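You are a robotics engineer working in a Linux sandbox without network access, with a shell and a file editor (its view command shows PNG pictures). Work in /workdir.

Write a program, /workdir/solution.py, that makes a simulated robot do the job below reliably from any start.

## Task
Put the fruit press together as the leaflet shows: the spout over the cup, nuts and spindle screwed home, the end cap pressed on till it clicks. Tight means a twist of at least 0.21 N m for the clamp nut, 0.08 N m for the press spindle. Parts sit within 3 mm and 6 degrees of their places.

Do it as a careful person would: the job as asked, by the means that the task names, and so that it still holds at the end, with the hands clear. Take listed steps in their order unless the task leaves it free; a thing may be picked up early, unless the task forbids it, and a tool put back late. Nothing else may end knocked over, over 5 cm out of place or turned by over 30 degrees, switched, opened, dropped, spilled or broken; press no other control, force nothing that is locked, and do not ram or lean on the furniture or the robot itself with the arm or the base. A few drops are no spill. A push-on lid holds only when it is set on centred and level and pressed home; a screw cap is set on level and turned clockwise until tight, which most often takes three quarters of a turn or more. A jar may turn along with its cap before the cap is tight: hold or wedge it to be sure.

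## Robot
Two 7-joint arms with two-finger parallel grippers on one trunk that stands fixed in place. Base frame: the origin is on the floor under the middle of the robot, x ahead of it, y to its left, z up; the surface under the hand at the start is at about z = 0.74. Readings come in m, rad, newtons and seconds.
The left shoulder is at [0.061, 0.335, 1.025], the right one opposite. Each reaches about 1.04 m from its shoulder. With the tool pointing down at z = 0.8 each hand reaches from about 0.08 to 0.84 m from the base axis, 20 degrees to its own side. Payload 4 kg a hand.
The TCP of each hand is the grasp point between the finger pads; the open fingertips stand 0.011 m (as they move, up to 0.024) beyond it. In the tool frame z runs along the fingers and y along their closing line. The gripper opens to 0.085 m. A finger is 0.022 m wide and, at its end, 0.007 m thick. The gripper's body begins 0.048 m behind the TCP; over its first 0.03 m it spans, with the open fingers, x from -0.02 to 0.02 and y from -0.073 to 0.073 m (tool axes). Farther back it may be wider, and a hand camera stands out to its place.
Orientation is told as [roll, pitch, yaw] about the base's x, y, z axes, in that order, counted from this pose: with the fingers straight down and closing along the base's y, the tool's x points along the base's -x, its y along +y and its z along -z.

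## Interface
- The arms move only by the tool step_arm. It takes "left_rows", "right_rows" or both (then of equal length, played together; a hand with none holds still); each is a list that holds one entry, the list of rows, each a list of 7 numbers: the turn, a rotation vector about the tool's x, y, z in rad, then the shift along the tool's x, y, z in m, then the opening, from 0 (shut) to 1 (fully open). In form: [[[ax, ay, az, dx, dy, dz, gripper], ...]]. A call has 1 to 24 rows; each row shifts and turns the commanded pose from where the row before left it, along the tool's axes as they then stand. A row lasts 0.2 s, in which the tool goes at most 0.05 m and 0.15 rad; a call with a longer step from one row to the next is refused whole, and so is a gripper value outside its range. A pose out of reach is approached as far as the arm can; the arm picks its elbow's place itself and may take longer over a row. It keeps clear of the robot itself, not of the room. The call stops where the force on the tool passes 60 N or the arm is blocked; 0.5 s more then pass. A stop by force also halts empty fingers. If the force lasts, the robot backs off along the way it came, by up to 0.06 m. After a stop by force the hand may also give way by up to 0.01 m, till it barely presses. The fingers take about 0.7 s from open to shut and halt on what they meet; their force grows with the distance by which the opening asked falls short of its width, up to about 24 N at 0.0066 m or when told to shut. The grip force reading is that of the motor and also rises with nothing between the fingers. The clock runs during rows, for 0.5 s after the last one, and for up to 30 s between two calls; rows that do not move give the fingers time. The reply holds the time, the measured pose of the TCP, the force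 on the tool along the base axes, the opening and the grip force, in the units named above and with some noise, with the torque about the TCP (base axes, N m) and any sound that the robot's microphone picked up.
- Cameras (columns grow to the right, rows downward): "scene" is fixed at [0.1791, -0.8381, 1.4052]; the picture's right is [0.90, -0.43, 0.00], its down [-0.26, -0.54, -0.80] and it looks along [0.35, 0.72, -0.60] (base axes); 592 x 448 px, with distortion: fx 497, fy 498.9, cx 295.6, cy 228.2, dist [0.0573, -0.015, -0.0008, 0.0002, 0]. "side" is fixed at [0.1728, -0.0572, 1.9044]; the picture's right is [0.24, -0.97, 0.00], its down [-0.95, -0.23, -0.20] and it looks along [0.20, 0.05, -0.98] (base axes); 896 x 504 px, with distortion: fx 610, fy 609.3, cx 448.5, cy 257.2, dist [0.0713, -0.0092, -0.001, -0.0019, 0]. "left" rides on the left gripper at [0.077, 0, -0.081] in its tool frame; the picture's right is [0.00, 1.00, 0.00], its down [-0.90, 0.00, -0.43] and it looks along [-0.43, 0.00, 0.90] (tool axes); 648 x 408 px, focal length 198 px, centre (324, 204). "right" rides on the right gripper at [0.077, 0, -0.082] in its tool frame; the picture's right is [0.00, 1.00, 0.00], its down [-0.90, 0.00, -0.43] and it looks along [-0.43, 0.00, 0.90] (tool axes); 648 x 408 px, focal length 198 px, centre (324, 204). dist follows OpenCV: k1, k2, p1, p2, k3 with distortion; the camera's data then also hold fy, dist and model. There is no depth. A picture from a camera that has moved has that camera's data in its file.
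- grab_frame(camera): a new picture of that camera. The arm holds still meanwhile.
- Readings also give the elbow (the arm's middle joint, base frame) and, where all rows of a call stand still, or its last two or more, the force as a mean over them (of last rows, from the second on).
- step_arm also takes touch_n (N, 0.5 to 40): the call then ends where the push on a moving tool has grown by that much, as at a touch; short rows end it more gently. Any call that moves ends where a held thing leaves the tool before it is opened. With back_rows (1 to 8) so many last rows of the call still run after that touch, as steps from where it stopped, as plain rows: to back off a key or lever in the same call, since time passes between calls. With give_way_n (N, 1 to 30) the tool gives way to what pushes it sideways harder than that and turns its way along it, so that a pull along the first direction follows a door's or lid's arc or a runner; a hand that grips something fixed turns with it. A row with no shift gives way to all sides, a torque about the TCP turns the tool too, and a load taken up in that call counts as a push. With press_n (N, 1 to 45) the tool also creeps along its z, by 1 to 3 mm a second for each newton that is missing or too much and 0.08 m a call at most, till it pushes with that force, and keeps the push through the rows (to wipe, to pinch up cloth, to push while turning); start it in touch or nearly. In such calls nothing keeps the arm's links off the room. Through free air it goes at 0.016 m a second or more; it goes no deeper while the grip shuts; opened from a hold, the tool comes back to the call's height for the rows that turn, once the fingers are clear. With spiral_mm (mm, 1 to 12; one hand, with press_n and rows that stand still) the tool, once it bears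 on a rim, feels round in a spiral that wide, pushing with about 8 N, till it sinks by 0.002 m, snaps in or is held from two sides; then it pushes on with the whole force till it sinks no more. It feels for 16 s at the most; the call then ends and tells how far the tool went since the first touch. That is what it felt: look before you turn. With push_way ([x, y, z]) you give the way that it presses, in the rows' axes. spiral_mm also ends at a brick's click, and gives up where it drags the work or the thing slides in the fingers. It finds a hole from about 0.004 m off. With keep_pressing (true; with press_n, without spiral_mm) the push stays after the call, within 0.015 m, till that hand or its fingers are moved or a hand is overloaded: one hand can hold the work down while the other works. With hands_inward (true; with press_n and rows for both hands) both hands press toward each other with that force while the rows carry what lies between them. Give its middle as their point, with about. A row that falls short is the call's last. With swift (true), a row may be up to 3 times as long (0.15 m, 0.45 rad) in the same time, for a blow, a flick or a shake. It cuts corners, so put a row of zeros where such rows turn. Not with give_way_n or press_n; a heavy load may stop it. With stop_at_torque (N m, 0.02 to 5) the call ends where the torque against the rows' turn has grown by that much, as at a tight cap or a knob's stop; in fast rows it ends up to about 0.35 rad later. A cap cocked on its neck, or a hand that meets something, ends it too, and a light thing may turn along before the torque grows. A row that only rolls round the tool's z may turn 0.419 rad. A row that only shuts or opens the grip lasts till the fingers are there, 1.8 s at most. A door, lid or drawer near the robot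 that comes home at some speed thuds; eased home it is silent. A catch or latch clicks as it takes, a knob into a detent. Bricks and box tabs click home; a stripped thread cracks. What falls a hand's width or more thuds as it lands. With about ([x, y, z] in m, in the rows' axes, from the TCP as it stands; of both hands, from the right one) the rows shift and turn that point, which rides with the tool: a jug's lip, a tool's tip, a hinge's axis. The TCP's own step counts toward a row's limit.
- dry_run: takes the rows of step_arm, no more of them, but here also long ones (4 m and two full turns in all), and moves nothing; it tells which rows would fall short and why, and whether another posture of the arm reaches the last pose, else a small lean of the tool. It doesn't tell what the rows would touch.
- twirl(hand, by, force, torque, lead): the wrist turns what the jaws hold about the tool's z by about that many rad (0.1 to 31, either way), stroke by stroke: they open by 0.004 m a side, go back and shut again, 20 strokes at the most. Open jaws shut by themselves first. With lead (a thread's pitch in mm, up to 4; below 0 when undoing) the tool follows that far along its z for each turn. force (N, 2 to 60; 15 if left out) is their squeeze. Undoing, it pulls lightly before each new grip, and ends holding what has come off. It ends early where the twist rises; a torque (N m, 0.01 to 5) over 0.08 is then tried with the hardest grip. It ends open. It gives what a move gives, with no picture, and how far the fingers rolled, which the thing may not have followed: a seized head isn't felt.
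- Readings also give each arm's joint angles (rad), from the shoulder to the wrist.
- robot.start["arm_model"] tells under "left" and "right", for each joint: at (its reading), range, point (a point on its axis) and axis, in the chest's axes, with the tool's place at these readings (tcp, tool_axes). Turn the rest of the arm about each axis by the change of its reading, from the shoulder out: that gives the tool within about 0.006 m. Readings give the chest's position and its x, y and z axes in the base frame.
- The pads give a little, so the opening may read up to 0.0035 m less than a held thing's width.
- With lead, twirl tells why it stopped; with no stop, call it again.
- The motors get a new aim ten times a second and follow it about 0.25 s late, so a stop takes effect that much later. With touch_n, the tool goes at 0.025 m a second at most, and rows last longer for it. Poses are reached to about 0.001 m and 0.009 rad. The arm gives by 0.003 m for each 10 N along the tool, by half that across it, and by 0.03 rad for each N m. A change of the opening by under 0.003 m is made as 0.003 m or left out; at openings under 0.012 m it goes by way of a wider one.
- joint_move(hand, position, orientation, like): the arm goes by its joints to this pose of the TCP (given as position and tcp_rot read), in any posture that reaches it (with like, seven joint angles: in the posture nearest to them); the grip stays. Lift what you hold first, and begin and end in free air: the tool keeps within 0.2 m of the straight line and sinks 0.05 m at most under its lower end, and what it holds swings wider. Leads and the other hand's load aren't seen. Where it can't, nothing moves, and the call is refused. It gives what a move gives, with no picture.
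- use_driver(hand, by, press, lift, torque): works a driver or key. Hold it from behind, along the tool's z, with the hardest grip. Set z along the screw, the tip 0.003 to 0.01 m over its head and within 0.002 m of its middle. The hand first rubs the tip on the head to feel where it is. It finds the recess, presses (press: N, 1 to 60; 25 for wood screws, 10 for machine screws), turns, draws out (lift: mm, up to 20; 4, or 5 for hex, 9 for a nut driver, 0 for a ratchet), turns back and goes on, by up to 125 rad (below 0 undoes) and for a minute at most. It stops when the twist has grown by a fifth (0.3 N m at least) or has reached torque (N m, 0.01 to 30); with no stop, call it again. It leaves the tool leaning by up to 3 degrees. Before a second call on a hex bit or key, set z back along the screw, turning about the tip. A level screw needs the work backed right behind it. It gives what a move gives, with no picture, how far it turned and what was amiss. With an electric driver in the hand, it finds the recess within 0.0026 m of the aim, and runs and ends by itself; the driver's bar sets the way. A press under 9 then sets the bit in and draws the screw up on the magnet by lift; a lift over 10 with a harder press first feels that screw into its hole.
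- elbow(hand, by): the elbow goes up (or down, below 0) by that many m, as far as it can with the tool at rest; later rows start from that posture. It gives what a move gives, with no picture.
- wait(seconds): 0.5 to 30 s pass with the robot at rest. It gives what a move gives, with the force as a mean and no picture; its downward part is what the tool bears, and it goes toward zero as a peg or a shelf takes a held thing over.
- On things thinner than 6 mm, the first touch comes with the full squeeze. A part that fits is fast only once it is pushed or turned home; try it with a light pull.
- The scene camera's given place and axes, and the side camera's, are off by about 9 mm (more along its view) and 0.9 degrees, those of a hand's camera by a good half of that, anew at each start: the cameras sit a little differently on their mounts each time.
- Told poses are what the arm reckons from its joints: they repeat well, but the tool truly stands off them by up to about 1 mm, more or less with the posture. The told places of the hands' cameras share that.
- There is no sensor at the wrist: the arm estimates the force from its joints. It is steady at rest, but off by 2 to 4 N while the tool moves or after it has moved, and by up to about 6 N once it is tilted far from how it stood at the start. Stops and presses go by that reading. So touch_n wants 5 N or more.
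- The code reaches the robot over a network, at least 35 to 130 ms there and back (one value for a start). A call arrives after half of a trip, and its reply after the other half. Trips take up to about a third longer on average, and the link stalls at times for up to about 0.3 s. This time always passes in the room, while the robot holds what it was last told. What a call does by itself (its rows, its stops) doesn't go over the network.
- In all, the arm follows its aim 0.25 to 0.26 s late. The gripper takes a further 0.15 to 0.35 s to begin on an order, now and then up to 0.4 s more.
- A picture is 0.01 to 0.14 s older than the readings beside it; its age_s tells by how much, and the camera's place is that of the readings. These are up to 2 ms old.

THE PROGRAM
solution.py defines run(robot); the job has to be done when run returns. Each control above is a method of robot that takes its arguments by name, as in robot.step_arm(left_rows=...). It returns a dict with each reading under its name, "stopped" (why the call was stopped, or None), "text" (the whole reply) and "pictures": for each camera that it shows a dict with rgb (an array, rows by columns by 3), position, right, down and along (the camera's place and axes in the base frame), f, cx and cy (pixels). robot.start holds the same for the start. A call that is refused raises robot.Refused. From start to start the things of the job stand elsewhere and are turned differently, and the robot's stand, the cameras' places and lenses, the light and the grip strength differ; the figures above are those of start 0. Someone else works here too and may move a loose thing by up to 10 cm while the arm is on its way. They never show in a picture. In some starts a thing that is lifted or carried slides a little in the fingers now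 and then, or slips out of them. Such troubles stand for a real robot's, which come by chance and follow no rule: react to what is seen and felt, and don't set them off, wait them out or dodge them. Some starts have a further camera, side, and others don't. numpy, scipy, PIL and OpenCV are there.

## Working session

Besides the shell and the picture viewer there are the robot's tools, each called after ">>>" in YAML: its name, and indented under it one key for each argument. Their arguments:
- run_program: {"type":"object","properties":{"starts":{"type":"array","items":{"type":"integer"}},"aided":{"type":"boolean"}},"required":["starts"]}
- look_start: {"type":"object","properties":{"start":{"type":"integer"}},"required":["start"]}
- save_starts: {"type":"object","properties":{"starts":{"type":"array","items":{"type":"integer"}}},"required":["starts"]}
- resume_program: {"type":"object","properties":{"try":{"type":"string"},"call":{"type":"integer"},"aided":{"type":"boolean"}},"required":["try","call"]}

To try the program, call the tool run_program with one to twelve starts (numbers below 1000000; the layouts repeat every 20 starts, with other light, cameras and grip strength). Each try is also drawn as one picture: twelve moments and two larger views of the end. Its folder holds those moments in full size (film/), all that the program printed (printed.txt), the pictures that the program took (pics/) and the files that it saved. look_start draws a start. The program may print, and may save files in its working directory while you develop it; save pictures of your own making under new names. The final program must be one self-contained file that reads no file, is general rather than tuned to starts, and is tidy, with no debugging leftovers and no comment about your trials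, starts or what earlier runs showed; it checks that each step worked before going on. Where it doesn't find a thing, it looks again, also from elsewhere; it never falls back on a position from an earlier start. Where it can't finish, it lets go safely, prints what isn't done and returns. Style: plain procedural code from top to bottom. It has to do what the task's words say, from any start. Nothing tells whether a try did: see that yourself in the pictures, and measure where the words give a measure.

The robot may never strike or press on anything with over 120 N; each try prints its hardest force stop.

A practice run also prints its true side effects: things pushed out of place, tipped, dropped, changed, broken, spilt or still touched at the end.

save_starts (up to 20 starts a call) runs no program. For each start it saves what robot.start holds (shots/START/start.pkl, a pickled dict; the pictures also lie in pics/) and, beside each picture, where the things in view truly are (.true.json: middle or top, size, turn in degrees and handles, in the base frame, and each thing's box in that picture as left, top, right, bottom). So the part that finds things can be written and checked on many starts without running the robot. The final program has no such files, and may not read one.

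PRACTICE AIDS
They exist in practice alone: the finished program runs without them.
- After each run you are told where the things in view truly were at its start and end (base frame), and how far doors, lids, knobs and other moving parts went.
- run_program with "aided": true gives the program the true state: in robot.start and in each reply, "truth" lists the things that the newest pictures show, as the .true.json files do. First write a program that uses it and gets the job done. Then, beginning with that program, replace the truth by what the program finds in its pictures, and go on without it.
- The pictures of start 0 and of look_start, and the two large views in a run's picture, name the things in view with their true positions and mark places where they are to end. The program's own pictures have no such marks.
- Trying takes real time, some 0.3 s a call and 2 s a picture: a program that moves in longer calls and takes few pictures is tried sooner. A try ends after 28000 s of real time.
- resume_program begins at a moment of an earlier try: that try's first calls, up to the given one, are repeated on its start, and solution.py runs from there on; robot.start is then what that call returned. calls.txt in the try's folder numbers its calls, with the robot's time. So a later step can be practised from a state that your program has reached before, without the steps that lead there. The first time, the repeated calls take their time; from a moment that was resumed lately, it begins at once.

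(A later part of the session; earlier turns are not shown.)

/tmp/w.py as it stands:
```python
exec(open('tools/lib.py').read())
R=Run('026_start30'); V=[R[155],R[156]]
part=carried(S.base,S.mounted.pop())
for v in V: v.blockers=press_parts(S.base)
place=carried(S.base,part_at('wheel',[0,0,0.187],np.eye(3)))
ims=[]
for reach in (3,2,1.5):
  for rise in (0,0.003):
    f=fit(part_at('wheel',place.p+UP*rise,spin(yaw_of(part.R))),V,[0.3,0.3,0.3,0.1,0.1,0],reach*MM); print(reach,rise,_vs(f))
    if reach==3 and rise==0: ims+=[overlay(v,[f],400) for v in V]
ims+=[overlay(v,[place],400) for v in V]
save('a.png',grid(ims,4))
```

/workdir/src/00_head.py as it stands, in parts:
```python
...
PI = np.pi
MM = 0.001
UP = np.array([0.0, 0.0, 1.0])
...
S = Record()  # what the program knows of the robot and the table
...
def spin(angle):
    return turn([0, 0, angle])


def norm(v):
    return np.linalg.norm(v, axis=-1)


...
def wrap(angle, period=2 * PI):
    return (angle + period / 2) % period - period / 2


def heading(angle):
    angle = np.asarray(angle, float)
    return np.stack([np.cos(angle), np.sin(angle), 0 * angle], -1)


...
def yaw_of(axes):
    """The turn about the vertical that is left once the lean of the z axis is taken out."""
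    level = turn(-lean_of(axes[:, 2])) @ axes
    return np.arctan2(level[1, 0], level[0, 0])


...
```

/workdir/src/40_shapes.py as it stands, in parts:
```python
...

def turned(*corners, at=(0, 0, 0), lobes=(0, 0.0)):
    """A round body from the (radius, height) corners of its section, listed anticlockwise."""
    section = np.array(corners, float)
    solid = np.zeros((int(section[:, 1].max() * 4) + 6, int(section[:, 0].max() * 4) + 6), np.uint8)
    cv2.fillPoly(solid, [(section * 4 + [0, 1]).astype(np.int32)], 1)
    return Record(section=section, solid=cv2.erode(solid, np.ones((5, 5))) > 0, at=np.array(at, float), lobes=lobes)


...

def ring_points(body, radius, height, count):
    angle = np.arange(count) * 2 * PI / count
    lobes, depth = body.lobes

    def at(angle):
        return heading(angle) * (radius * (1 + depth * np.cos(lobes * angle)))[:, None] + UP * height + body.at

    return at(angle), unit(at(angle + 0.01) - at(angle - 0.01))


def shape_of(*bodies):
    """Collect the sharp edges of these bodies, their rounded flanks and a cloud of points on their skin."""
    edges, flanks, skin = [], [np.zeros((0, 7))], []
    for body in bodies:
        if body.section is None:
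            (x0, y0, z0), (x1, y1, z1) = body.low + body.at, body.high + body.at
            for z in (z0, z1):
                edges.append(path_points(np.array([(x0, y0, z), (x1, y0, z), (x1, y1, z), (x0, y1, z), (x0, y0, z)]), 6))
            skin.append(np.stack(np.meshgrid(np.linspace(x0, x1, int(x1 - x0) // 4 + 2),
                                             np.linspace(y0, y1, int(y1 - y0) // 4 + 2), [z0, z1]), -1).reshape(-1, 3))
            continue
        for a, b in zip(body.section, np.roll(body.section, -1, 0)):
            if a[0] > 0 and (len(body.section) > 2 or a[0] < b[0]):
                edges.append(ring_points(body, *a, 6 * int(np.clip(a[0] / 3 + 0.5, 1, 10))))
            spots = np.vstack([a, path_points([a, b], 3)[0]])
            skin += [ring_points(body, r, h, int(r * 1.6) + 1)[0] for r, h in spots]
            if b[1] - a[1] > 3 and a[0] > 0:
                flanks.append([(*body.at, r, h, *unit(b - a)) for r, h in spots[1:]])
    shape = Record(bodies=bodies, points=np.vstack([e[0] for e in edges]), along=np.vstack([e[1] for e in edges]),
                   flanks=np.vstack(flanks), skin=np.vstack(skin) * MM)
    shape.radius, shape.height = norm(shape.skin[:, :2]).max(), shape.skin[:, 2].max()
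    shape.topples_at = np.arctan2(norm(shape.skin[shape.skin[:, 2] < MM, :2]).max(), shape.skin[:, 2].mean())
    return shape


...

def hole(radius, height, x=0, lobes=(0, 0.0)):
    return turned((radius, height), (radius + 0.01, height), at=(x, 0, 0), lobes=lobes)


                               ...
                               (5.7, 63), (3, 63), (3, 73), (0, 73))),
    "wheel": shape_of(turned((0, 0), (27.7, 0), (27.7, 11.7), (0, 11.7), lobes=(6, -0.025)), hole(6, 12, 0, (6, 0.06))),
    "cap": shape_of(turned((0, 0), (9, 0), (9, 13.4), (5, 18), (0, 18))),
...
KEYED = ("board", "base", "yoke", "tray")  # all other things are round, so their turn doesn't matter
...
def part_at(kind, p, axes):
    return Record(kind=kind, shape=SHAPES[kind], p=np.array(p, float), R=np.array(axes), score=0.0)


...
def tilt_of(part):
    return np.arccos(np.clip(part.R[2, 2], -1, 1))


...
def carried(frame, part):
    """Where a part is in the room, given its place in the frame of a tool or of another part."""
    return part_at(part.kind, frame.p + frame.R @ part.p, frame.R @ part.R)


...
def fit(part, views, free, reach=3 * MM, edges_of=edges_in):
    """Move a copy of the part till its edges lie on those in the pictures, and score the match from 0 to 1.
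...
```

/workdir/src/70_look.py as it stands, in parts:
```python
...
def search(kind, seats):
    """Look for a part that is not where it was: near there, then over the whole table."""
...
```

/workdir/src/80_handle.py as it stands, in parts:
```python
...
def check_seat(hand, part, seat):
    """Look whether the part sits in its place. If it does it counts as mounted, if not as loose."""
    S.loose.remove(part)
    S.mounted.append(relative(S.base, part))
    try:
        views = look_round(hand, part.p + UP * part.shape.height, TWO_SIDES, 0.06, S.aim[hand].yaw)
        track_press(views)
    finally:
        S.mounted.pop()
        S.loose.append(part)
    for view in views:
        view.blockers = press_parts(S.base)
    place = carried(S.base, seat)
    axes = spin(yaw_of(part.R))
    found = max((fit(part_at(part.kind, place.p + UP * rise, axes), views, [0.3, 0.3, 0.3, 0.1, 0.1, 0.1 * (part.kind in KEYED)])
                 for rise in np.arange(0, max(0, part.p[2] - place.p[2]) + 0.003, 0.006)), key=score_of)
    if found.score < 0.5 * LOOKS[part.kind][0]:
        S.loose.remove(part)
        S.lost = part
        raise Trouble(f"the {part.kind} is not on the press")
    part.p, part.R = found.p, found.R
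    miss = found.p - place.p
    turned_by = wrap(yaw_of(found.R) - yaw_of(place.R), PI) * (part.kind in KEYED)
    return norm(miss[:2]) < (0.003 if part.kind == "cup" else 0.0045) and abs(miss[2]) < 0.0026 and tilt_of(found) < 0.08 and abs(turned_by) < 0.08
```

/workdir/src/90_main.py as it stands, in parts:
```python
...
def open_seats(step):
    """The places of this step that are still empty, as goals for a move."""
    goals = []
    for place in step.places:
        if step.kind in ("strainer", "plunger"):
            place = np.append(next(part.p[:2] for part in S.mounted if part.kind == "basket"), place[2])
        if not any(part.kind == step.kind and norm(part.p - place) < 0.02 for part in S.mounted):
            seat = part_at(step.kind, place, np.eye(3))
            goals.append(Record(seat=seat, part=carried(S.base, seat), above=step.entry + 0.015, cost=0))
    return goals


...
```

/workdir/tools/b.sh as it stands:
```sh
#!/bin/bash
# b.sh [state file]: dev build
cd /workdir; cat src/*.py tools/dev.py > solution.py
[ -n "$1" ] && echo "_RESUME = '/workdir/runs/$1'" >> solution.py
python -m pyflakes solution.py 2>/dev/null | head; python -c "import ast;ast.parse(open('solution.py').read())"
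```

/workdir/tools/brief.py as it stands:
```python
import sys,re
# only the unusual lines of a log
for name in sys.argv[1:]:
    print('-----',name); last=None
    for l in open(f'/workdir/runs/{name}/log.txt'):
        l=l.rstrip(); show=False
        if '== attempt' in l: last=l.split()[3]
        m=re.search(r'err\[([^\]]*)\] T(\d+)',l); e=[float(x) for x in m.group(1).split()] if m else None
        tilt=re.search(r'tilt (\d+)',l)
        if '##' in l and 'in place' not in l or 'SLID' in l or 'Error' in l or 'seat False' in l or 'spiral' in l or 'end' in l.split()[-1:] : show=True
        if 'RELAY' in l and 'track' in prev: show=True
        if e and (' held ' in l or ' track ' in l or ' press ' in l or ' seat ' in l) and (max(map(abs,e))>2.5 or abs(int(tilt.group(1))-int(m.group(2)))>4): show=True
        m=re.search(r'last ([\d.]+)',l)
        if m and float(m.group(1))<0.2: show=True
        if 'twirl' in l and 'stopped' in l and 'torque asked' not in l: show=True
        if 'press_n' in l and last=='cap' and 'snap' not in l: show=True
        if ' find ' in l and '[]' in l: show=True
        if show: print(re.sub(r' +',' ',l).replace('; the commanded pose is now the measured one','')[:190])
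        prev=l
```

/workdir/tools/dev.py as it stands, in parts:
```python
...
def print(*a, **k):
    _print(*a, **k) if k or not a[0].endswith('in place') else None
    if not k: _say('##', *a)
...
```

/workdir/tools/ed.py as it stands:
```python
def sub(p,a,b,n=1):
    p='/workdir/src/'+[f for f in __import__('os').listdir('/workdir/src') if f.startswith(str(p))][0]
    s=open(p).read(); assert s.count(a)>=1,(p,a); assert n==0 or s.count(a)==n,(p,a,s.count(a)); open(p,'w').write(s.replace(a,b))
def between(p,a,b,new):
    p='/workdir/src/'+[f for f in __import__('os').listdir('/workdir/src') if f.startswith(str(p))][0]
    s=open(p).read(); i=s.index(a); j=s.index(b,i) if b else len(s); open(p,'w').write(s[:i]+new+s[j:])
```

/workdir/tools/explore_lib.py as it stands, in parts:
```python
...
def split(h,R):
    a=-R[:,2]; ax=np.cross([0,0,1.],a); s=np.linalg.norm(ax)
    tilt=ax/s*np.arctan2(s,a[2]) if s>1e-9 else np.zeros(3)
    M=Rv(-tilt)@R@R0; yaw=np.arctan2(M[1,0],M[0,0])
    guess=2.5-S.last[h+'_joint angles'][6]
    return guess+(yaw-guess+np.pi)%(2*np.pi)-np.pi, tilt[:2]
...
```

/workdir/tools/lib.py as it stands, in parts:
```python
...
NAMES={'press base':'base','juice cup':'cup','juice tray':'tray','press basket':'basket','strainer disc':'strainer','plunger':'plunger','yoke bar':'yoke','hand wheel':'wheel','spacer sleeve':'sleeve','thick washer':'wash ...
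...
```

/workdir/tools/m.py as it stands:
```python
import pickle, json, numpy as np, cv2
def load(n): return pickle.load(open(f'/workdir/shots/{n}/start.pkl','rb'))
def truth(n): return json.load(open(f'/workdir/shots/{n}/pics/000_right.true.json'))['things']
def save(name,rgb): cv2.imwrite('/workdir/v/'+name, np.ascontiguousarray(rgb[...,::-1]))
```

View /workdir/v/a.png

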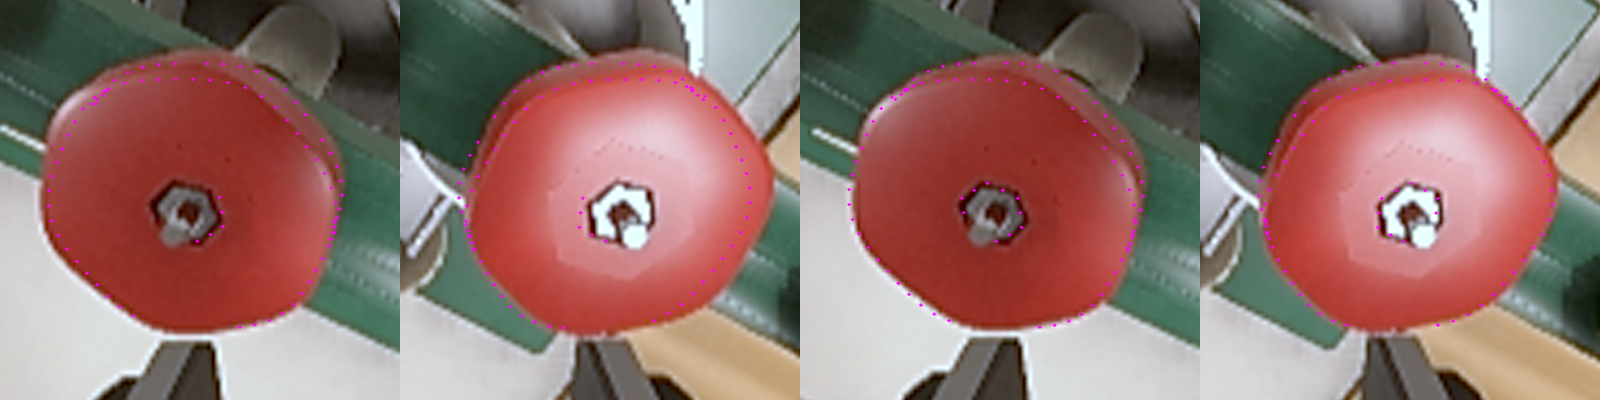

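```bash
cd /workdir && python - <<'E'
exec(open('tools/ed.py').read())
sub(40,'def turned(*corners, at=(0, 0, 0), lobes=(0, 0.0)):','def turned(*corners, at=(0, 0, 0)):')
sub(40,', at=np.array(at, float), lobes=lobes)',', at=np.array(at, float))')
between(40,'def ring_points','def shape_of','''def ring_points(body, radius, height, count):
    """Points round a circle on this body, and the way the circle runs at each."""
    angle = np.arange(count) * 2 * PI / count
    return heading(angle) * radius + UP * height + body.at, heading(angle + PI / 2)


''')
sub(40,'''def hole(radius, height, x=0, lobes=(0, 0.0)):
    return turned((radius, height), (radius + 0.01, height), at=(x, 0, 0), lobes=lobes)''','''def hole(radius, height, x=0):
    return turned((radius, height), (radius + 0.01, height), at=(x, 0, 0))''')
sub(40,", lobes=(6, -0.025)), hole(6, 12, 0, (6, 0.06))),","), hole(6, 12)),")
between(80,'    place = carried(S.base, seat)\n','    if found.score <','''    place, keyed = carried(S.base, seat), part.kind in KEYED
    ways = [part_at(part.kind, place.p + UP * rise, spin(yaw_of(part.R)))
            for rise in np.arange(0, max(0, part.p[2] - place.p[2]) + 0.003, 0.006)]
    found = max((fit(way, views, [0.3, 0.3, 0.3, 0.1, 0.1, 0.1 * keyed], reach)
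                 for way in ways for reach in (1.5 * MM, 3 * MM)), key=score_of)
''')
between(80,'    miss = found.p - place.p\n',None,'''    miss, turned_by = found.p - place.p, keyed * wrap(yaw_of(found.R) - yaw_of(place.R), PI)
    return (norm(miss[:2]) < (0.003 if part.kind == "cup" else 0.0045) and abs(miss[2]) < 0.0026
            and tilt_of(found) < 0.08 and abs(turned_by) < 0.08)
''')
E
cat > /tmp/e.py <<'E'
exec(open('tools/lib.py').read())
for name in sys.argv[1:]:
    try: L=pickle.load(open(f'runs/{name}/views.pkl','rb'))
    except Exception: continue
    T={}
    for d in L:
        for t in d['truth']: T[t['name']]=t
    b=T['press base']; R=spin(np.radians(b['yaw'])); o=np.array(b['centre'])+R@[0,0.03,0]; s=name+' '
    for k,pl in (('juice cup',(0,-.093)),('juice tray',(0,-0.014)),('press basket',(0,0)),('strainer disc',(0,0)),('plunger',(0,0)),('yoke bar',(0,0))):
        e=((np.array(T[k]['centre'])-o)@R)[:2]-pl; s+=f"{NAMES[k][:5]} {norm(e)*1e3:.1f}({e[0]*1e3:+.1f},{e[1]*1e3:+.1f}) "
    print(s, 'trayyaw',T['juice tray']['yaw']-b['yaw'])
E
OMP_NUM_THREADS=1 python /tmp/e.py $(ls runs | grep "^018\|^019\|^020\|^025\|^026"); OMP_NUM_THREADS=1 python /tmp/w.py | head -3; cat /tmp/t.py | head -20
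```

```text
018_start1 cup 1.0(+0.2,+1.0) tray 1.1(+0.4,+1.0) baske 1.4(+0.9,+1.1) strai 1.4(+0.9,+1.1) plung 2.0(-0.1,+2.0) yoke 1.0(+1.0,+0.1)  trayyaw 1.0
018_start8 cup 0.3(-0.3,-0.1) tray 1.0(-0.2,-1.0) baske 2.0(+0.5,-2.0) strai 3.3(+1.4,-3.0) plung 399.3(-389.6,-87.7) yoke 291.6(+286.0,+57.2)  trayyaw -2.0
019_start0 cup 0.0(+0.0,+0.0) tray 0.0(+0.0,-0.0) baske 1.0(+0.0,+1.0) strai 1.0(+1.0,-0.0) plung 1.0(+0.0,+1.0) yoke 1.0(+1.0,-0.0)  trayyaw -1.0
019_start3 cup 0.8(-0.5,+0.6) tray 0.3(+0.3,+0.1) baske 0.8(-0.0,-0.8) strai 1.2(+0.9,-0.7) plung 1.8(+0.1,-1.8) yoke 0.8(-0.0,-0.8)  trayyaw 0.0
019_start5 cup 0.9(+0.9,-0.0) tray 1.2(-0.7,-1.0) baske 2.1(+0.5,-2.0) strai 1.1(+0.5,-1.0) plung 2.1(-0.5,-2.0) yoke 0.5(+0.5,-0.0)  trayyaw -2.0
019_start6 cup 0.8(+0.8,-0.1) tray 0.6(+0.6,-0.0) baske 1.0(+0.0,-1.0) strai 1.4(-1.0,-0.9) plung 2.0(-0.0,-2.0) yoke 0.1(+0.0,+0.0)  trayyaw 0.0
020_start20 cup 0.0(+0.0,+0.0) tray 0.0(+0.0,-0.0) baske 1.0(+1.0,-0.0) strai 1.0(+1.0,-0.0) plung 0.0(+0.0,-0.0) yoke 0.0(+0.0,-0.0)  trayyaw -1.0
020_start22 cup 0.9(+0.9,-0.0) tray 0.3(+0.3,-0.0) baske 1.8(+1.5,-1.0) strai 1.5(+1.5,-0.0) plung 0.5(+0.5,-0.0) yoke 1.1(+0.5,-1.0)  trayyaw -1.0
020_start24 cup 0.7(+0.6,+0.4) tray 0.8(+0.2,-0.8) baske 1.4(-0.4,-1.4) strai 1.4(-0.4,-1.4) plung 1.9(+0.5,-1.8) yoke 0.5(+0.0,-0.5)  trayyaw 3.0
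020_start27 cup 0.7(+0.6,-0.3) tray 0.7(-0.7,+0.0) baske 0.2(-0.2,+0.1) strai 1.1(-1.1,+0.0) plung 0.2(-0.2,+0.1) yoke 1.2(-0.3,+1.1)  trayyaw -1.0
025_start29 cup 0.9(-0.9,+0.2) tray 1.5(+0.1,+1.5) baske 0.8(+0.1,+0.8) strai 0.8(+0.1,+0.8) plung 0.8(+0.1,+0.8) yoke 0.3(+0.3,-0.2)  trayyaw 0.0
025_start31 cup 0.2(-0.2,-0.0) tray 1.1(-0.5,-1.0) baske 0.1(+0.0,+0.0) strai 1.0(-1.0,+0.1) plung 1.0(-1.0,+0.1) yoke 0.1(+0.0,+0.0)  trayyaw -1.0
025_start35 cup 0.6(-0.4,+0.5) tray 1.1(-0.1,+1.1) baske 1.4(-0.8,+1.1) strai 2.3(-0.9,+2.1) plung 2.3(+0.1,+2.2) yoke 0.7(-0.7,+0.1)  trayyaw 0.0
025_start39 cup 0.9(-0.7,+0.5) tray 0.3(+0.2,+0.1) baske 1.2(+1.2,+0.1) strai 2.2(+2.2,-0.0) plung 1.2(+1.2,+0.1) yoke 0.3(+0.2,+0.3)  trayyaw -1.0
025_start42 cup 0.9(+0.9,-0.0) tray 1.0(+0.3,+1.0) baske 0.5(-0.5,+0.0) strai 1.5(-1.5,+0.0) plung 0.5(-0.5,+0.0) yoke 0.5(+0.5,-0.0)  trayyaw 0.0
025_start47 cup 0.9(+0.5,+0.7) tray 0.7(-0.7,+0.0) baske 2.1(-2.1,-0.1) strai 2.1(-2.1,-0.1) plung 1.1(-1.1,+0.0) yoke 0.2(-0.2,+0.1)  trayyaw 0.0
026_start30 cup 0.1(+0.1,-0.0) tray 1.3(-1.3,-0.0) baske 1.1(+0.5,-1.0) strai 0.5(-0.5,-0.0) plung 1.5(-1.5,-0.0) yoke 0.5(-0.5,-0.0)  trayyaw -1.0
026_start34 cup 0.9(+0.4,+0.8) tray 1.2(+0.5,+1.1) baske 0.6(-0.6,+0.1) strai 1.3(-0.7,+1.1) plung 2.0(-1.7,+1.0) yoke 1.2(+0.3,+1.1)  trayyaw -1.0
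026_start38 cup 1.2(-0.6,-1.0) tray 1.2(+1.0,-0.7) baske 2.0(+1.5,-1.4) strai 2.0(+1.5,-1.4) plung 2.0(+1.5,-1.4) yoke 0.2(-0.2,+0.1)  trayyaw 0.0
3 0 wheel@[556.519  27.13  920.537] tilt 3 s0.57 err[-3.258 -1.016 -6.469] T0
3 0.003 wheel@[556.775  27.278 921.259] tilt 2 s0.57 err[-3.036 -0.894 -5.746] T0
2 0 wheel@[560.372  28.354 927.172] tilt 2 s0.61 err[0.474 0.481 0.169] T0
exec(open('/workdir/tools/lib.py').read())
import itertools as it
for name in sys.argv[1:]:
    R=Run(name); R.seat=pickle.load(open(f'v/true_seat_{name}.pkl','rb')); out=[]
    for tag,g in it.groupby(range(len(R.L)),key=lambda i:R.L[i]['tag']):
        g=list(g)
        if tag!=['attempt'] or len(g) not in (2,4): continue
        V=[R[i] for i in g]; c=np.mean([v.p for v in V],0)
        part=min([p for p in S.loose if p.kind==STEPS[len(S.mounted)].kind],key=lambda p:norm((p.p-c)[:2]),default=None)
        if part is None or part.kind not in TUMBLES or part.p[2]>0.8: continue
        S.lost=None; a=settle(part,V); S.lost=part; t0=time.time(); b=settle(part,V); t=time.time()-t0
        u=refit(grounded(turned_to(part,turn([PI,0,0]))),V) if part.kind in('nut','cap','cup') else None
        if a.score<0.2: continue
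        T=_vs(b).split(' T')[-1]
        if u or abs(np.degrees(tilt_of(b))-int(T))>4 or abs(np.degrees(tilt_of(a))-int(T))>4: out.append(f"{part.kind}/{T} {np.degrees(tilt_of(a)):.0f}:{a.score:.2f} {np.degrees(tilt_of(b)):.0f}:{b.score:.2f}"+(f" ({np.degrees(tilt_of(u)):.0f}:{u.score:.2f})" if u else ''))
    print(name,' | '.join(out),f'{t:.1f}s',flush=True)
```

```bash
cd /workdir && cat > /tmp/m.py <<'E'
import re,sys,numpy as np,pickle
np.set_printoptions(suppress=True,precision=1)
A=lambda s: np.array([float(x) for x in s.split()])
rows={}
for name in sys.argv[1:]:
    L=open(f'/workdir/runs/{name}/log.txt').read().split('\n'); pe=he=fx=hp=None
    for l in L:
        m=re.search(r'err\[([^\]]*)\]',l)
        if ' press base' in l: hp,pe=pe,A(m.group(1))
        if ' held ' in l and m: he=A(m.group(1))
        if 'feel left' in l: fx=A(re.search(r'xy \[([^\]]*)\]',l).group(1))
        if ' seat True' in l and m:
            k=l.split()[3].split('@')[0]; e=A(m.group(1)); miss=A(re.search(r'miss \[([^\]]*)\]',l).group(1))
            if k in('basket','tray','cup'): rows.setdefault(k,[]).append(np.r_[miss[:2],(miss-e+pe)[:2],(hp-he)[:2],fx])
for k,r in rows.items():
    r=np.array(r); print(k,'rms seen',np.sqrt((r[:,:2]**2).sum(1).mean()).round(2),'true',np.sqrt((r[:,2:4]**2).sum(1).mean()).round(2),'seen-true',np.sqrt(((r[:,:2]-r[:,2:4])**2).sum(1).mean()).round(2),'true-predicted',np.sqrt(((r[:,2:4]-r[:,4:6]-r[:,6:8])**2).sum(1).mean()).round(2))
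print('basket: seen | true | aim error | arm xy'); print(np.array(rows['basket']))
E
python /tmp/m.py 020_start20 020_start22 020_start24 020_start27 $(ls runs | grep "^025") 026_start30 026_start34 026_start38; grep -h "spiral" runs/02[056]*/log.txt | wc -l
```

```text
cup rms seen 0.99 true 0.81 seen-true 0.92 true-predicted 0.69
tray rms seen 0.6 true 0.9 seen-true 0.69 true-predicted 1.19
basket rms seen 0.79 true 1.3 seen-true 0.76 true-predicted 0.89
basket: seen | true | aim error | arm xy
[[ 0.3  0.   0.   0.1 -0.2 -0.1  0.6  0.4]
 [-0.6 -0.5 -1.3 -1.2 -0.9 -1.5  0.5  0.3]
 [-0.5  1.3 -0.5  1.7 -0.4  1.8 -0.2 -0. ]
 [-0.  -0.5  0.4  0.3 -0.3  0.5 -0.3  0. ]
 [-0.1  0.6  0.3  1.1 -0.5  0.9  0.2  0.1]
 [ 0.1  0.8  0.   1.1 -0.6  0.3 -0.1  0.6]
 [ 1.3 -0.   1.2  0.9  0.1  0.3  1.1 -0.7]
 [ 0.1 -0.4 -0.6 -1.1 -1.1 -0.6 -0.  -0.3]
 [-0.1 -0.   0.   0.6 -0.4  0.3 -0.4 -0.3]
 [-0.4  0.6 -0.9  1.4 -0.5  1.   0.2  0.2]
 [-0.3  0.1 -1.  -0.2 -0.6  0.3  1.3 -0.2]
 [ 0.9  0.3  1.3 -0.2  0.8 -0.5  0.4 -0.4]
 [-0.6 -0.6 -0.9 -1.5 -0.6 -0.9 -0.3  0. ]]
3
```

```bash
cd /workdir && python - <<'E'
exec(open('tools/ed.py').read())
sub(90,'''            place = np.append(next(part.p[:2] for part in S.mounted if part.kind == "basket"), place[2])
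''','''            # The basket has some play, so aim halfway between its middle and that of the press.
            place = place + next(part.p for part in S.mounted if part.kind == "basket") * [0.5, 0.5, 0]
''')
E
tools/b.sh; export OMP_NUM_THREADS=1 OPENBLAS_NUM_THREADS=1; (python /tmp/s.py 3 5 7 9 & python /tmp/s.py 11 15 18 0; wait)
```

```text
3 40s: spindle/90 d0.2 t-0 y0 s0.23;
11 41s: tray/8 d2.8 t0 y0 s0.48; spindle/90 d0.4 t-0 y0 s0.17;
5 40s:
15 40s: sleeve/90 d1.2 t-0 y0 s0.39;
7 40s: spindle/90 d0.8 t-0 y0 s0.20;
18 41s: spindle/90 d1.0 t-0 y0 s0.18;
9 39s: spindle/90 d1.2 t-0 y0 s0.20;
0 40s: tray/9 d3.1 t-0 y-0 s0.49;
```

>>> run_program:
  starts: [32,33,56,37,48,58]
  aided: true

```text
start 32: the program ran to its end; ended at 1065 s after 658 calls; force stops 0; side effects: none; picture: runs/028_start32/film.png
truly, at the start (base frame, m): press base middle [0.456, 0.037, 0.837], turned 2.0 degrees; juice cup middle [0.447, -0.327, 0.768], turned 92.0 degrees; juice tray middle [0.542, 0.476, 0.759], turned 89.0 degrees; press basket middle [0.534, 0.338, 0.777], turned 60.0 degrees; strainer disc middle [0.33, 0.333, 0.76], turned 153.0 degrees; plunger middle [0.368, 0.46, 0.785], turned 127.0 degrees; yoke bar middle [0.514, -0.223, 0.758], turned -88.0 degrees; hand wheel middle [0.273, -0.423, 0.746], turned -5.0 degrees; spacer sleeve middle [0.458, -0.425, 0.77], turned 174.0 degrees; thick washer middle [0.27, 0.135, 0.744], turned -43.0 degrees; spacer sleeve middle [0.441, -0.181, 0.78], turned 92.0 degrees; thick washer middle [0.346, -0.184, 0.754], turned 179.0 degrees; press spindle middle [0.396, -0.187, 0.764], turned 34.0 degrees; end cap middle [0.363, -0.251, 0.759], turned 92.0 degrees; clamp nut middle [0.254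, -0.28, 0.751], turned -152.0 degrees; clamp nut middle [0.262, -0.029, 0.749], turned -141.0 degrees
truly, at the end (base frame, m): press base middle [0.456, 0.037, 0.837], turned 2.0 degrees; juice cup middle [0.458, -0.025, 0.773], turned -175.0 degrees; juice tray middle [0.455, 0.053, 0.802], turned 2.0 degrees; press basket middle [0.455, 0.067, 0.827], turned 32.0 degrees; strainer disc middle [0.455, 0.067, 0.81], turned 110.0 degrees; plunger middle [0.454, 0.068, 0.839], turned 83.0 degrees; yoke bar middle [0.454, 0.067, 0.903], turned -178.0 degrees; hand wheel middle [0.455, 0.067, 0.933], turned 57.0 degrees; spacer sleeve middle [0.372, 0.064, 0.865], turned -123.0 degrees; thick washer middle [0.373, 0.064, 0.915], turned -67.0 degrees; spacer sleeve middle [0.537, 0.07, 0.865], turned 129.0 degrees; thick washer middle [0.537, 0.07, 0.915], turned 174.0 degrees; press spindle middle [0.454, 0.067, 0.912], turned 173.0 degrees; end cap middle [0.454, 0.067, 0.949], turned 125.0 degrees; clamp nut middle [0.373, 0.064, 0.936], turned -114.0 degrees; clamp nut middle [0.537, 0.07, 0.936], turned -107.0 degrees

start 33: the program ran to its end; ended at 1157 s after 690 calls; force stops 0; side effects: none; picture: runs/028_start33/film.png
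truly, at the start (base frame, m): press base middle [0.433, 0.101, 0.837], turned 95.0 degrees; juice cup middle [0.488, -0.292, 0.768], turned 90.0 degrees; juice tray middle [0.587, 0.522, 0.762], turned 68.0 degrees; press basket middle [0.539, 0.341, 0.777], turned 92.0 degrees; strainer disc middle [0.329, 0.314, 0.76], turned 60.0 degrees; plunger middle [0.37, 0.452, 0.785], turned 123.0 degrees; yoke bar middle [0.56, -0.19, 0.758], turned -90.0 degrees; hand wheel middle [0.413, -0.402, 0.746], turned -100.0 degrees; spacer sleeve middle [0.578, 0.232, 0.77], turned -156.0 degrees; thick washer middle [0.318, -0.278, 0.754], turned 160.0 degrees; spacer sleeve middle [0.489, -0.178, 0.78], turned -49.0 degrees; thick washer middle [0.391, -0.165, 0.754], turned -120.0 degrees; press spindle middle [0.461, -0.232, 0.764], turned -46.0 degrees; end cap middle [0.408, -0.212, 0.759], turned 90.0 degrees; clamp nut middle [0.319, -0.342, 0.753], turned 77.0 degrees; clamp nut middle [0.498, -0.384, 0.749], turned 65.0 degrees
truly, at the end (base frame, m): press base middle [0.433, 0.101, 0.837], turned 95.0 degrees; juice cup middle [0.496, 0.108, 0.773], turned -175.0 degrees; juice tray middle [0.417, 0.099, 0.802], turned 96.0 degrees; press basket middle [0.404, 0.099, 0.827], turned 51.0 degrees; plunger middle [0.404, 0.099, 0.839], turned 68.0 degrees; yoke bar middle [0.403, 0.099, 0.903], turned -85.0 degrees; hand wheel middle [0.403, 0.099, 0.933], turned -35.0 degrees; spacer sleeve middle [0.396, 0.18, 0.865], turned -166.0 degrees; thick washer middle [0.411, 0.017, 0.915], turned -179.0 degrees; spacer sleeve middle [0.411, 0.017, 0.865], turned -16.0 degrees; thick washer middle [0.395, 0.18, 0.915], turned -93.0 degrees; press spindle middle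 [0.403, 0.099, 0.912], turned -92.0 degrees; end cap middle [0.403, 0.099, 0.949], turned 126.0 degrees; clamp nut middle [0.396, 0.18, 0.936], turned -127.0 degrees; clamp nut middle [0.411, 0.017, 0.936], turned 115.0 degrees; basket board middle [0.461, 0.413, 0.745], turned -88.0 degrees

start 56: the program ran to its end; ended at 1039 s after 630 calls; force stops 0; side effects: none; picture: runs/028_start56/film.png
truly, at the start (base frame, m): press base middle [0.412, 0.083, 0.837], turned -87.0 degrees; juice cup middle [0.418, -0.291, 0.768], turned -28.0 degrees; juice tray middle [0.513, 0.525, 0.761], turned 36.0 degrees; press basket middle [0.485, 0.307, 0.777], turned -35.0 degrees; strainer disc middle [0.274, 0.291, 0.76], turned 116.0 degrees; plunger middle [0.304, 0.454, 0.785], turned 90.0 degrees; yoke bar middle [0.51, -0.19, 0.758], turned -90.0 degrees; hand wheel middle [0.325, -0.291, 0.756], turned -9.0 degrees; spacer sleeve middle [0.369, -0.055, 0.78], turned -11.0 degrees; thick washer middle [0.236, -0.286, 0.744], turned -37.0 degrees; spacer sleeve middle [0.443, -0.175, 0.78], turned -98.0 degrees; thick washer middle [0.352, -0.166, 0.754], turned -74.0 degrees; press spindle middle [0.438, -0.215, 0.787], turned 90.0 degrees; end cap middle [0.358, -0.212, 0.759], turned 90.0 degrees; clamp nut middle [0.27, 0.096, 0.749], turned 171.0 degrees; clamp nut middle [0.229, -0.004, 0.749], turned 87.0 degrees
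truly, at the end (base frame, m): press base middle [0.412, 0.083, 0.837], turned -87.0 degrees; juice cup middle [0.349, 0.08, 0.773], turned -10.0 degrees; juice tray middle [0.428, 0.083, 0.802], turned -86.0 degrees; press basket middle [0.442, 0.084, 0.827], turned -61.0 degrees; strainer disc middle [0.442, 0.084, 0.81], turned 39.0 degrees; plunger middle [0.442, 0.085, 0.839], turned 33.0 degrees; yoke bar middle [0.442, 0.084, 0.903], turned -87.0 degrees; hand wheel middle [0.442, 0.084, 0.933], turned 11.0 degrees; spacer sleeve middle [0.438, 0.166, 0.865], turned -5.0 degrees; thick washer middle [0.438, 0.166, 0.915], turned -63.0 degrees; spacer sleeve middle [0.446, 0.002, 0.865], turned -65.0 degrees; thick washer middle [0.447, 0.003, 0.915], turned -64.0 degrees; press spindle middle [0.442, 0.084, 0.912], turned 128.0 degrees; end cap middle [0.442, 0.084, 0.949], turned 123.0 degrees; clamp nut middle [0.438, 0.166, 0.936], turned -171.0 degrees; clamp nut middle [0.446, 0.002, 0.936], turned 104.0 degrees
strainer: the right hand has met something (stopped in row 5 (right hand): the held thing left the tool; the commanded pose is now the measured one)
strainer: the strainer has slipped out of the fingers

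start 37: the program ran to its end; ended at 1014 s after 625 calls; force stops 0; side effects: none; picture: runs/028_start37/film.png
truly, at the start (base frame, m): press base middle [0.492, 0.142, 0.837], turned 107.0 degrees; juice cup middle [0.538, -0.242, 0.768], turned 90.0 degrees; juice tray middle [0.651, 0.579, 0.759], turned 172.0 degrees; press basket middle [0.593, 0.397, 0.777], turned -37.0 degrees; strainer disc middle [0.395, 0.388, 0.76], turned -4.0 degrees; plunger middle [0.42, 0.529, 0.785], turned 90.0 degrees; yoke bar middle [0.61, -0.14, 0.758], turned -90.0 degrees; hand wheel middle [0.502, -0.369, 0.746], turned -96.0 degrees; spacer sleeve middle [0.652, 0.082, 0.77], turned -107.0 degrees; thick washer middle [0.708, -0.243, 0.744], turned 177.0 degrees; spacer sleeve middle [0.538, -0.095, 0.78], turned 90.0 degrees; thick washer middle [0.499, -0.085, 0.754], turned -100.0 degrees; press spindle middle [0.454, -0.129, 0.764], turned 11.0 degrees; end cap middle [0.479, -0.174, 0.759], turned -6.0 degrees; clamp nut middle [0.429, -0.339, 0.749], turned 70.0 degrees; clamp nut middle [0.416, -0.264, 0.759], turned -131.0 degrees
truly, at the end (base frame, m): press base middle [0.492, 0.142, 0.837], turned 107.0 degrees; juice cup middle [0.552, 0.16, 0.773], turned 92.0 degrees; juice tray middle [0.477, 0.137, 0.802], turned 108.0 degrees; press basket middle [0.464, 0.133, 0.827], turned -65.0 degrees; strainer disc middle [0.464, 0.133, 0.81], turned -45.0 degrees; plunger middle [0.465, 0.133, 0.839], turned 32.0 degrees; yoke bar middle [0.463, 0.133, 0.903], turned -73.0 degrees; hand wheel middle [0.463, 0.133, 0.933], turned -95.0 degrees; spacer sleeve middle [0.487, 0.054, 0.865], turned -95.0 degrees; thick washer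 middle [0.439, 0.211, 0.915], turned -141.0 degrees; spacer sleeve middle [0.439, 0.211, 0.865], turned 122.0 degrees; thick washer middle [0.488, 0.055, 0.915], turned -82.0 degrees; press spindle middle [0.463, 0.133, 0.912], turned -101.0 degrees; end cap middle [0.463, 0.133, 0.949], turned -4.0 degrees; clamp nut middle [0.439, 0.211, 0.936], turned 135.0 degrees; clamp nut middle [0.488, 0.055, 0.936], turned -98.0 degrees

start 48: the program ran to its end; ended at 967 s after 591 calls; force stops 0; side effects: none; picture: runs/028_start48/film.png
truly, at the start (base frame, m): press base middle [0.458, 0.091, 0.837], turned -87.0 degrees; juice cup middle [0.488, -0.292, 0.768], turned 90.0 degrees; juice tray middle [0.547, 0.442, 0.764], turned -20.0 degrees; press basket middle [0.566, 0.268, 0.776], turned 102.0 degrees; strainer disc middle [0.356, 0.343, 0.76], turned -176.0 degrees; plunger middle [0.38, 0.477, 0.785], turned -88.0 degrees; yoke bar middle [0.56, -0.19, 0.758], turned -90.0 degrees; hand wheel middle [0.315, -0.259, 0.756], turned 46.0 degrees; spacer sleeve middle [0.305, -0.013, 0.77], turned -75.0 degrees; thick washer middle [0.468, -0.398, 0.744], turned -12.0 degrees; spacer sleeve middle [0.441, -0.216, 0.78], turned 0.0 degrees; thick washer middle [0.462, -0.139, 0.754], turned 162.0 degrees; press spindle middle [0.488, -0.215, 0.787], turned 90.0 degrees; end cap middle [0.506, -0.154, 0.759], turned 99.0 degrees; clamp nut middle [0.389, -0.108, 0.759], turned -166.0 degrees; clamp nut middle [0.316, 0.05, 0.749], turned -114.0 degrees
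truly, at the end (base frame, m): press base middle [0.458, 0.091, 0.837], turned -87.0 degrees; juice cup middle [0.395, 0.088, 0.773], turned 92.0 degrees; juice tray middle [0.475, 0.091, 0.802], turned -86.0 degrees; press basket middle [0.488, 0.092, 0.827], turned 93.0 degrees; plunger middle [0.489, 0.091, 0.839], turned -145.0 degrees; yoke bar middle [0.488, 0.092, 0.903], turned -87.0 degrees; hand wheel middle [0.488, 0.093, 0.933], turned 67.0 degrees; spacer sleeve middle [0.485, 0.174, 0.865], turned -51.0 degrees; thick washer middle [0.484, 0.174, 0.915], turned 49.0 degrees; spacer sleeve middle [0.491, 0.01, 0.865], turned 10.0 degrees; thick washer middle [0.492, 0.011, 0.915], turned 150.0 degrees; press spindle middle [0.488, 0.092, 0.912], turned 125.0 degrees; end cap middle [0.488, 0.092, 0.949], turned 117.0 degrees; clamp nut middle [0.492, 0.01, 0.936], turned -163.0 degrees; clamp nut middle [0.484, 0.174, 0.936], turned -130.0 degrees; basket board middle [0.448, 0.39, 0.745], turned -90.0 degrees

start 58: the program ran to its end; ended at 1181 s after 681 calls; force stops 0; side effects: none; picture: runs/028_start58/film.png
truly, at the start (base frame, m): press base middle [0.441, 0.045, 0.837], turned -75.0 degrees; juice cup middle [0.438, -0.342, 0.768], turned 90.0 degrees; juice tray middle [0.47, 0.544, 0.76], turned 146.0 degrees; press basket middle [0.516, 0.287, 0.777], turned 173.0 degrees; strainer disc middle [0.281, 0.5, 0.76], turned 175.0 degrees; plunger middle [0.315, 0.397, 0.785], turned 88.0 degrees; yoke bar middle [0.51, -0.24, 0.758], turned -90.0 degrees; hand wheel middle [0.438, -0.135, 0.756], turned -79.0 degrees; spacer sleeve middle [0.243, -0.338, 0.77], turned 27.0 degrees; thick washer middle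 [0.713, -0.223, 0.744], turned -25.0 degrees; spacer sleeve middle [0.438, -0.195, 0.78], turned 90.0 degrees; thick washer middle [0.392, -0.219, 0.754], turned -165.0 degrees; press spindle middle [0.418, -0.292, 0.764], turned 157.0 degrees; end cap middle [0.358, -0.262, 0.759], turned 90.0 degrees; clamp nut middle [0.265, -0.143, 0.759], turned -85.0 degrees; clamp nut middle [0.282, -0.046, 0.749], turned -63.0 degrees
truly, at the end (base frame, m): press base middle [0.441, 0.045, 0.837], turned -75.0 degrees; juice cup middle [0.38, 0.03, 0.773], turned -165.0 degrees; juice tray middle [0.456, 0.049, 0.802], turned -75.0 degrees; press basket middle [0.47, 0.052, 0.827], turned 144.0 degrees; strainer disc middle [0.47, 0.053, 0.81], turned 115.0 degrees; plunger middle [0.47, 0.053, 0.839], turned 43.0 degrees; yoke bar middle [0.47, 0.053, 0.903], turned -75.0 degrees; hand wheel middle [0.469, 0.052, 0.933], turned -76.0 degrees; spacer sleeve middle [0.491, -0.027, 0.865], turned 57.0 degrees; thick washer middle [0.49, -0.026, 0.915], turned 94.0 degrees; spacer sleeve middle [0.449, 0.132, 0.865], turned 127.0 degrees; thick washer middle [0.449, 0.132, 0.915], turned -112.0 degrees; press spindle middle [0.47, 0.053, 0.912], turned 162.0 degrees; end cap middle [0.47, 0.053, 0.948], turned 119.0 degrees; clamp nut middle [0.449, 0.133, 0.936], turned -55.0 degrees; clamp nut middle [0.49, -0.026, 0.936], turned -49.0 degrees
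washer: something is in the way of the fingers beside the washer
```

```bash
cd /workdir; python tools/brief.py $(ls runs | grep ^028) | grep -v "SLID\|press_n': 20" | cut -c1-200; grep -c leant runs/028*/log.txt
```

```text
----- 028_start32
[182|36] held tray@[526. 475.5 747.8] tilt 8 s0.00 err[0.4 0.8 2.6] T8 dyaw-0.6 off [ 0.2 -0.3 0.5] w2.4
[190|37] held tray@[453.4 67.2 810.7] tilt 0 s0.00 err[ 0.8 -0.8 3.7] T2 dyaw0.4 off [ 0.2 -0.3 0.5] w2.4
[747|127] seat False spindle@[454.8 66.8 890.4] tilt 0 s0.00 err[ 0.8 -0.2 -1.1] T0 miss [-0.1 -0.1 14.4]
[915|136] plan wheel@[ 273.6 -422.8 740. ] tilt 0 s0.70 err[0.6 0.2 0. ] T0 right RELAY [ 334.9 -177.2 774.1] c13.4 lean17/17 yaw-210/-150 st0,-17,3,0 o21
[1065|158] end
----- 028_start33
[752|121] plan spindle@[ 487.6 -257.1 763.9] tilt 90 s0.21 err[ 0.6 0.5 -0.1] T90 right RELAY [ 419.4 -298.3 782. ] c31.1 lean15/15 yaw-47/-299 st2,75,0,0 o21
[838|133] press base@[403. 104.7 740. ] tilt 0 s0.35 err[-0.1 6.3 0.5] T0 dyaw0.3
[861|137] seat False spindle@[403.7 99.6 890.7] tilt 1 s0.00 err[-0.5 0.3 -0.8] T0 miss [ 0.5 0.7 14.7]
[1157|163] end
----- 028_start37
[654|115] plan spindle@[ 490.2 -121.4 764. ] tilt 90 s0.27 err[ 0.4 2.6 -0. ] T90 left seat c10.3 lean45/45 yaw191/107 st0,-45,0,0 o21
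[706|123] press base@[461.8 136.1 740. ] tilt 0 s0.41 err[-1.5 2.9 0.5] T0 dyaw0.1
[708|124] press base@[462.3 136.1 740. ] tilt 0 s0.38 err[-1.1 2.9 0.5] T0 dyaw0.1
[728|126] seat False spindle@[463.5 132.2 891. ] tilt 0 s0.00 err[-0.4 0.4 -0.5] T0 miss [-0.1 -0.5 15. ]
[1014|149] end
----- 028_start48
[202|37] plan basket@[562.4 273.7 746.4] tilt 11 s0.48 err[ 0.1 2. -2.6] T12 left seat c0.2 lean11/0 yaw165/152 st0,0,0,0 o21
[967|139] end
----- 028_start56
[285|52] ## strainer: the right hand has met something (stopped in row 5 (right hand): the held thing left the tool)
[287|52] ## strainer: the strainer has slipped out of the fingers
[1039|152] end
----- 028_start58
[205|35] track tray@[465.4 528.6 745.1] tilt 9 s0.46 err[ 2.7 -1.7 -1. ] T10 dyaw0.5 last 0.32
[207|36] held tray@[464.6 528.4 746.5] tilt 10 s0.00 err[ 2.4 -2.7 0.3] T10 dyaw-0.6 off [-3.5 -0.6 1.5] w2.4
[219|37] held tray@[470.4 53.2 810.6] tilt 0 s0.00 err[-0. 3.6 -1.4] T1 dyaw-0.8 off [-3.5 -0.6 1.5] w2.4
[606|99] ## washer: something is in the way of the fingers beside the washer
[758|123] plan spindle@[ 385.2 -275.4 764. ] tilt 90 s0.19 err[-0.2 0.5 -0. ] T90 left RELAY [ 333.9 -206.9 780.2] c29.3 lean15/15 yaw-23/67 st1,-105,0,7 o21
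[878|137] seat False spindle@[469.9 53.4 891.6] tilt 1 s0.00 err[-0.1 -0.2 0.1] T0 miss [ 0.2 0.7 15.6]
[1181|162] end
runs/028_start32/log.txt:0
runs/028_start33/log.txt:0
runs/028_start37/log.txt:0
runs/028_start48/log.txt:0
runs/028_start56/log.txt:0
runs/028_start58/log.txt:0
```

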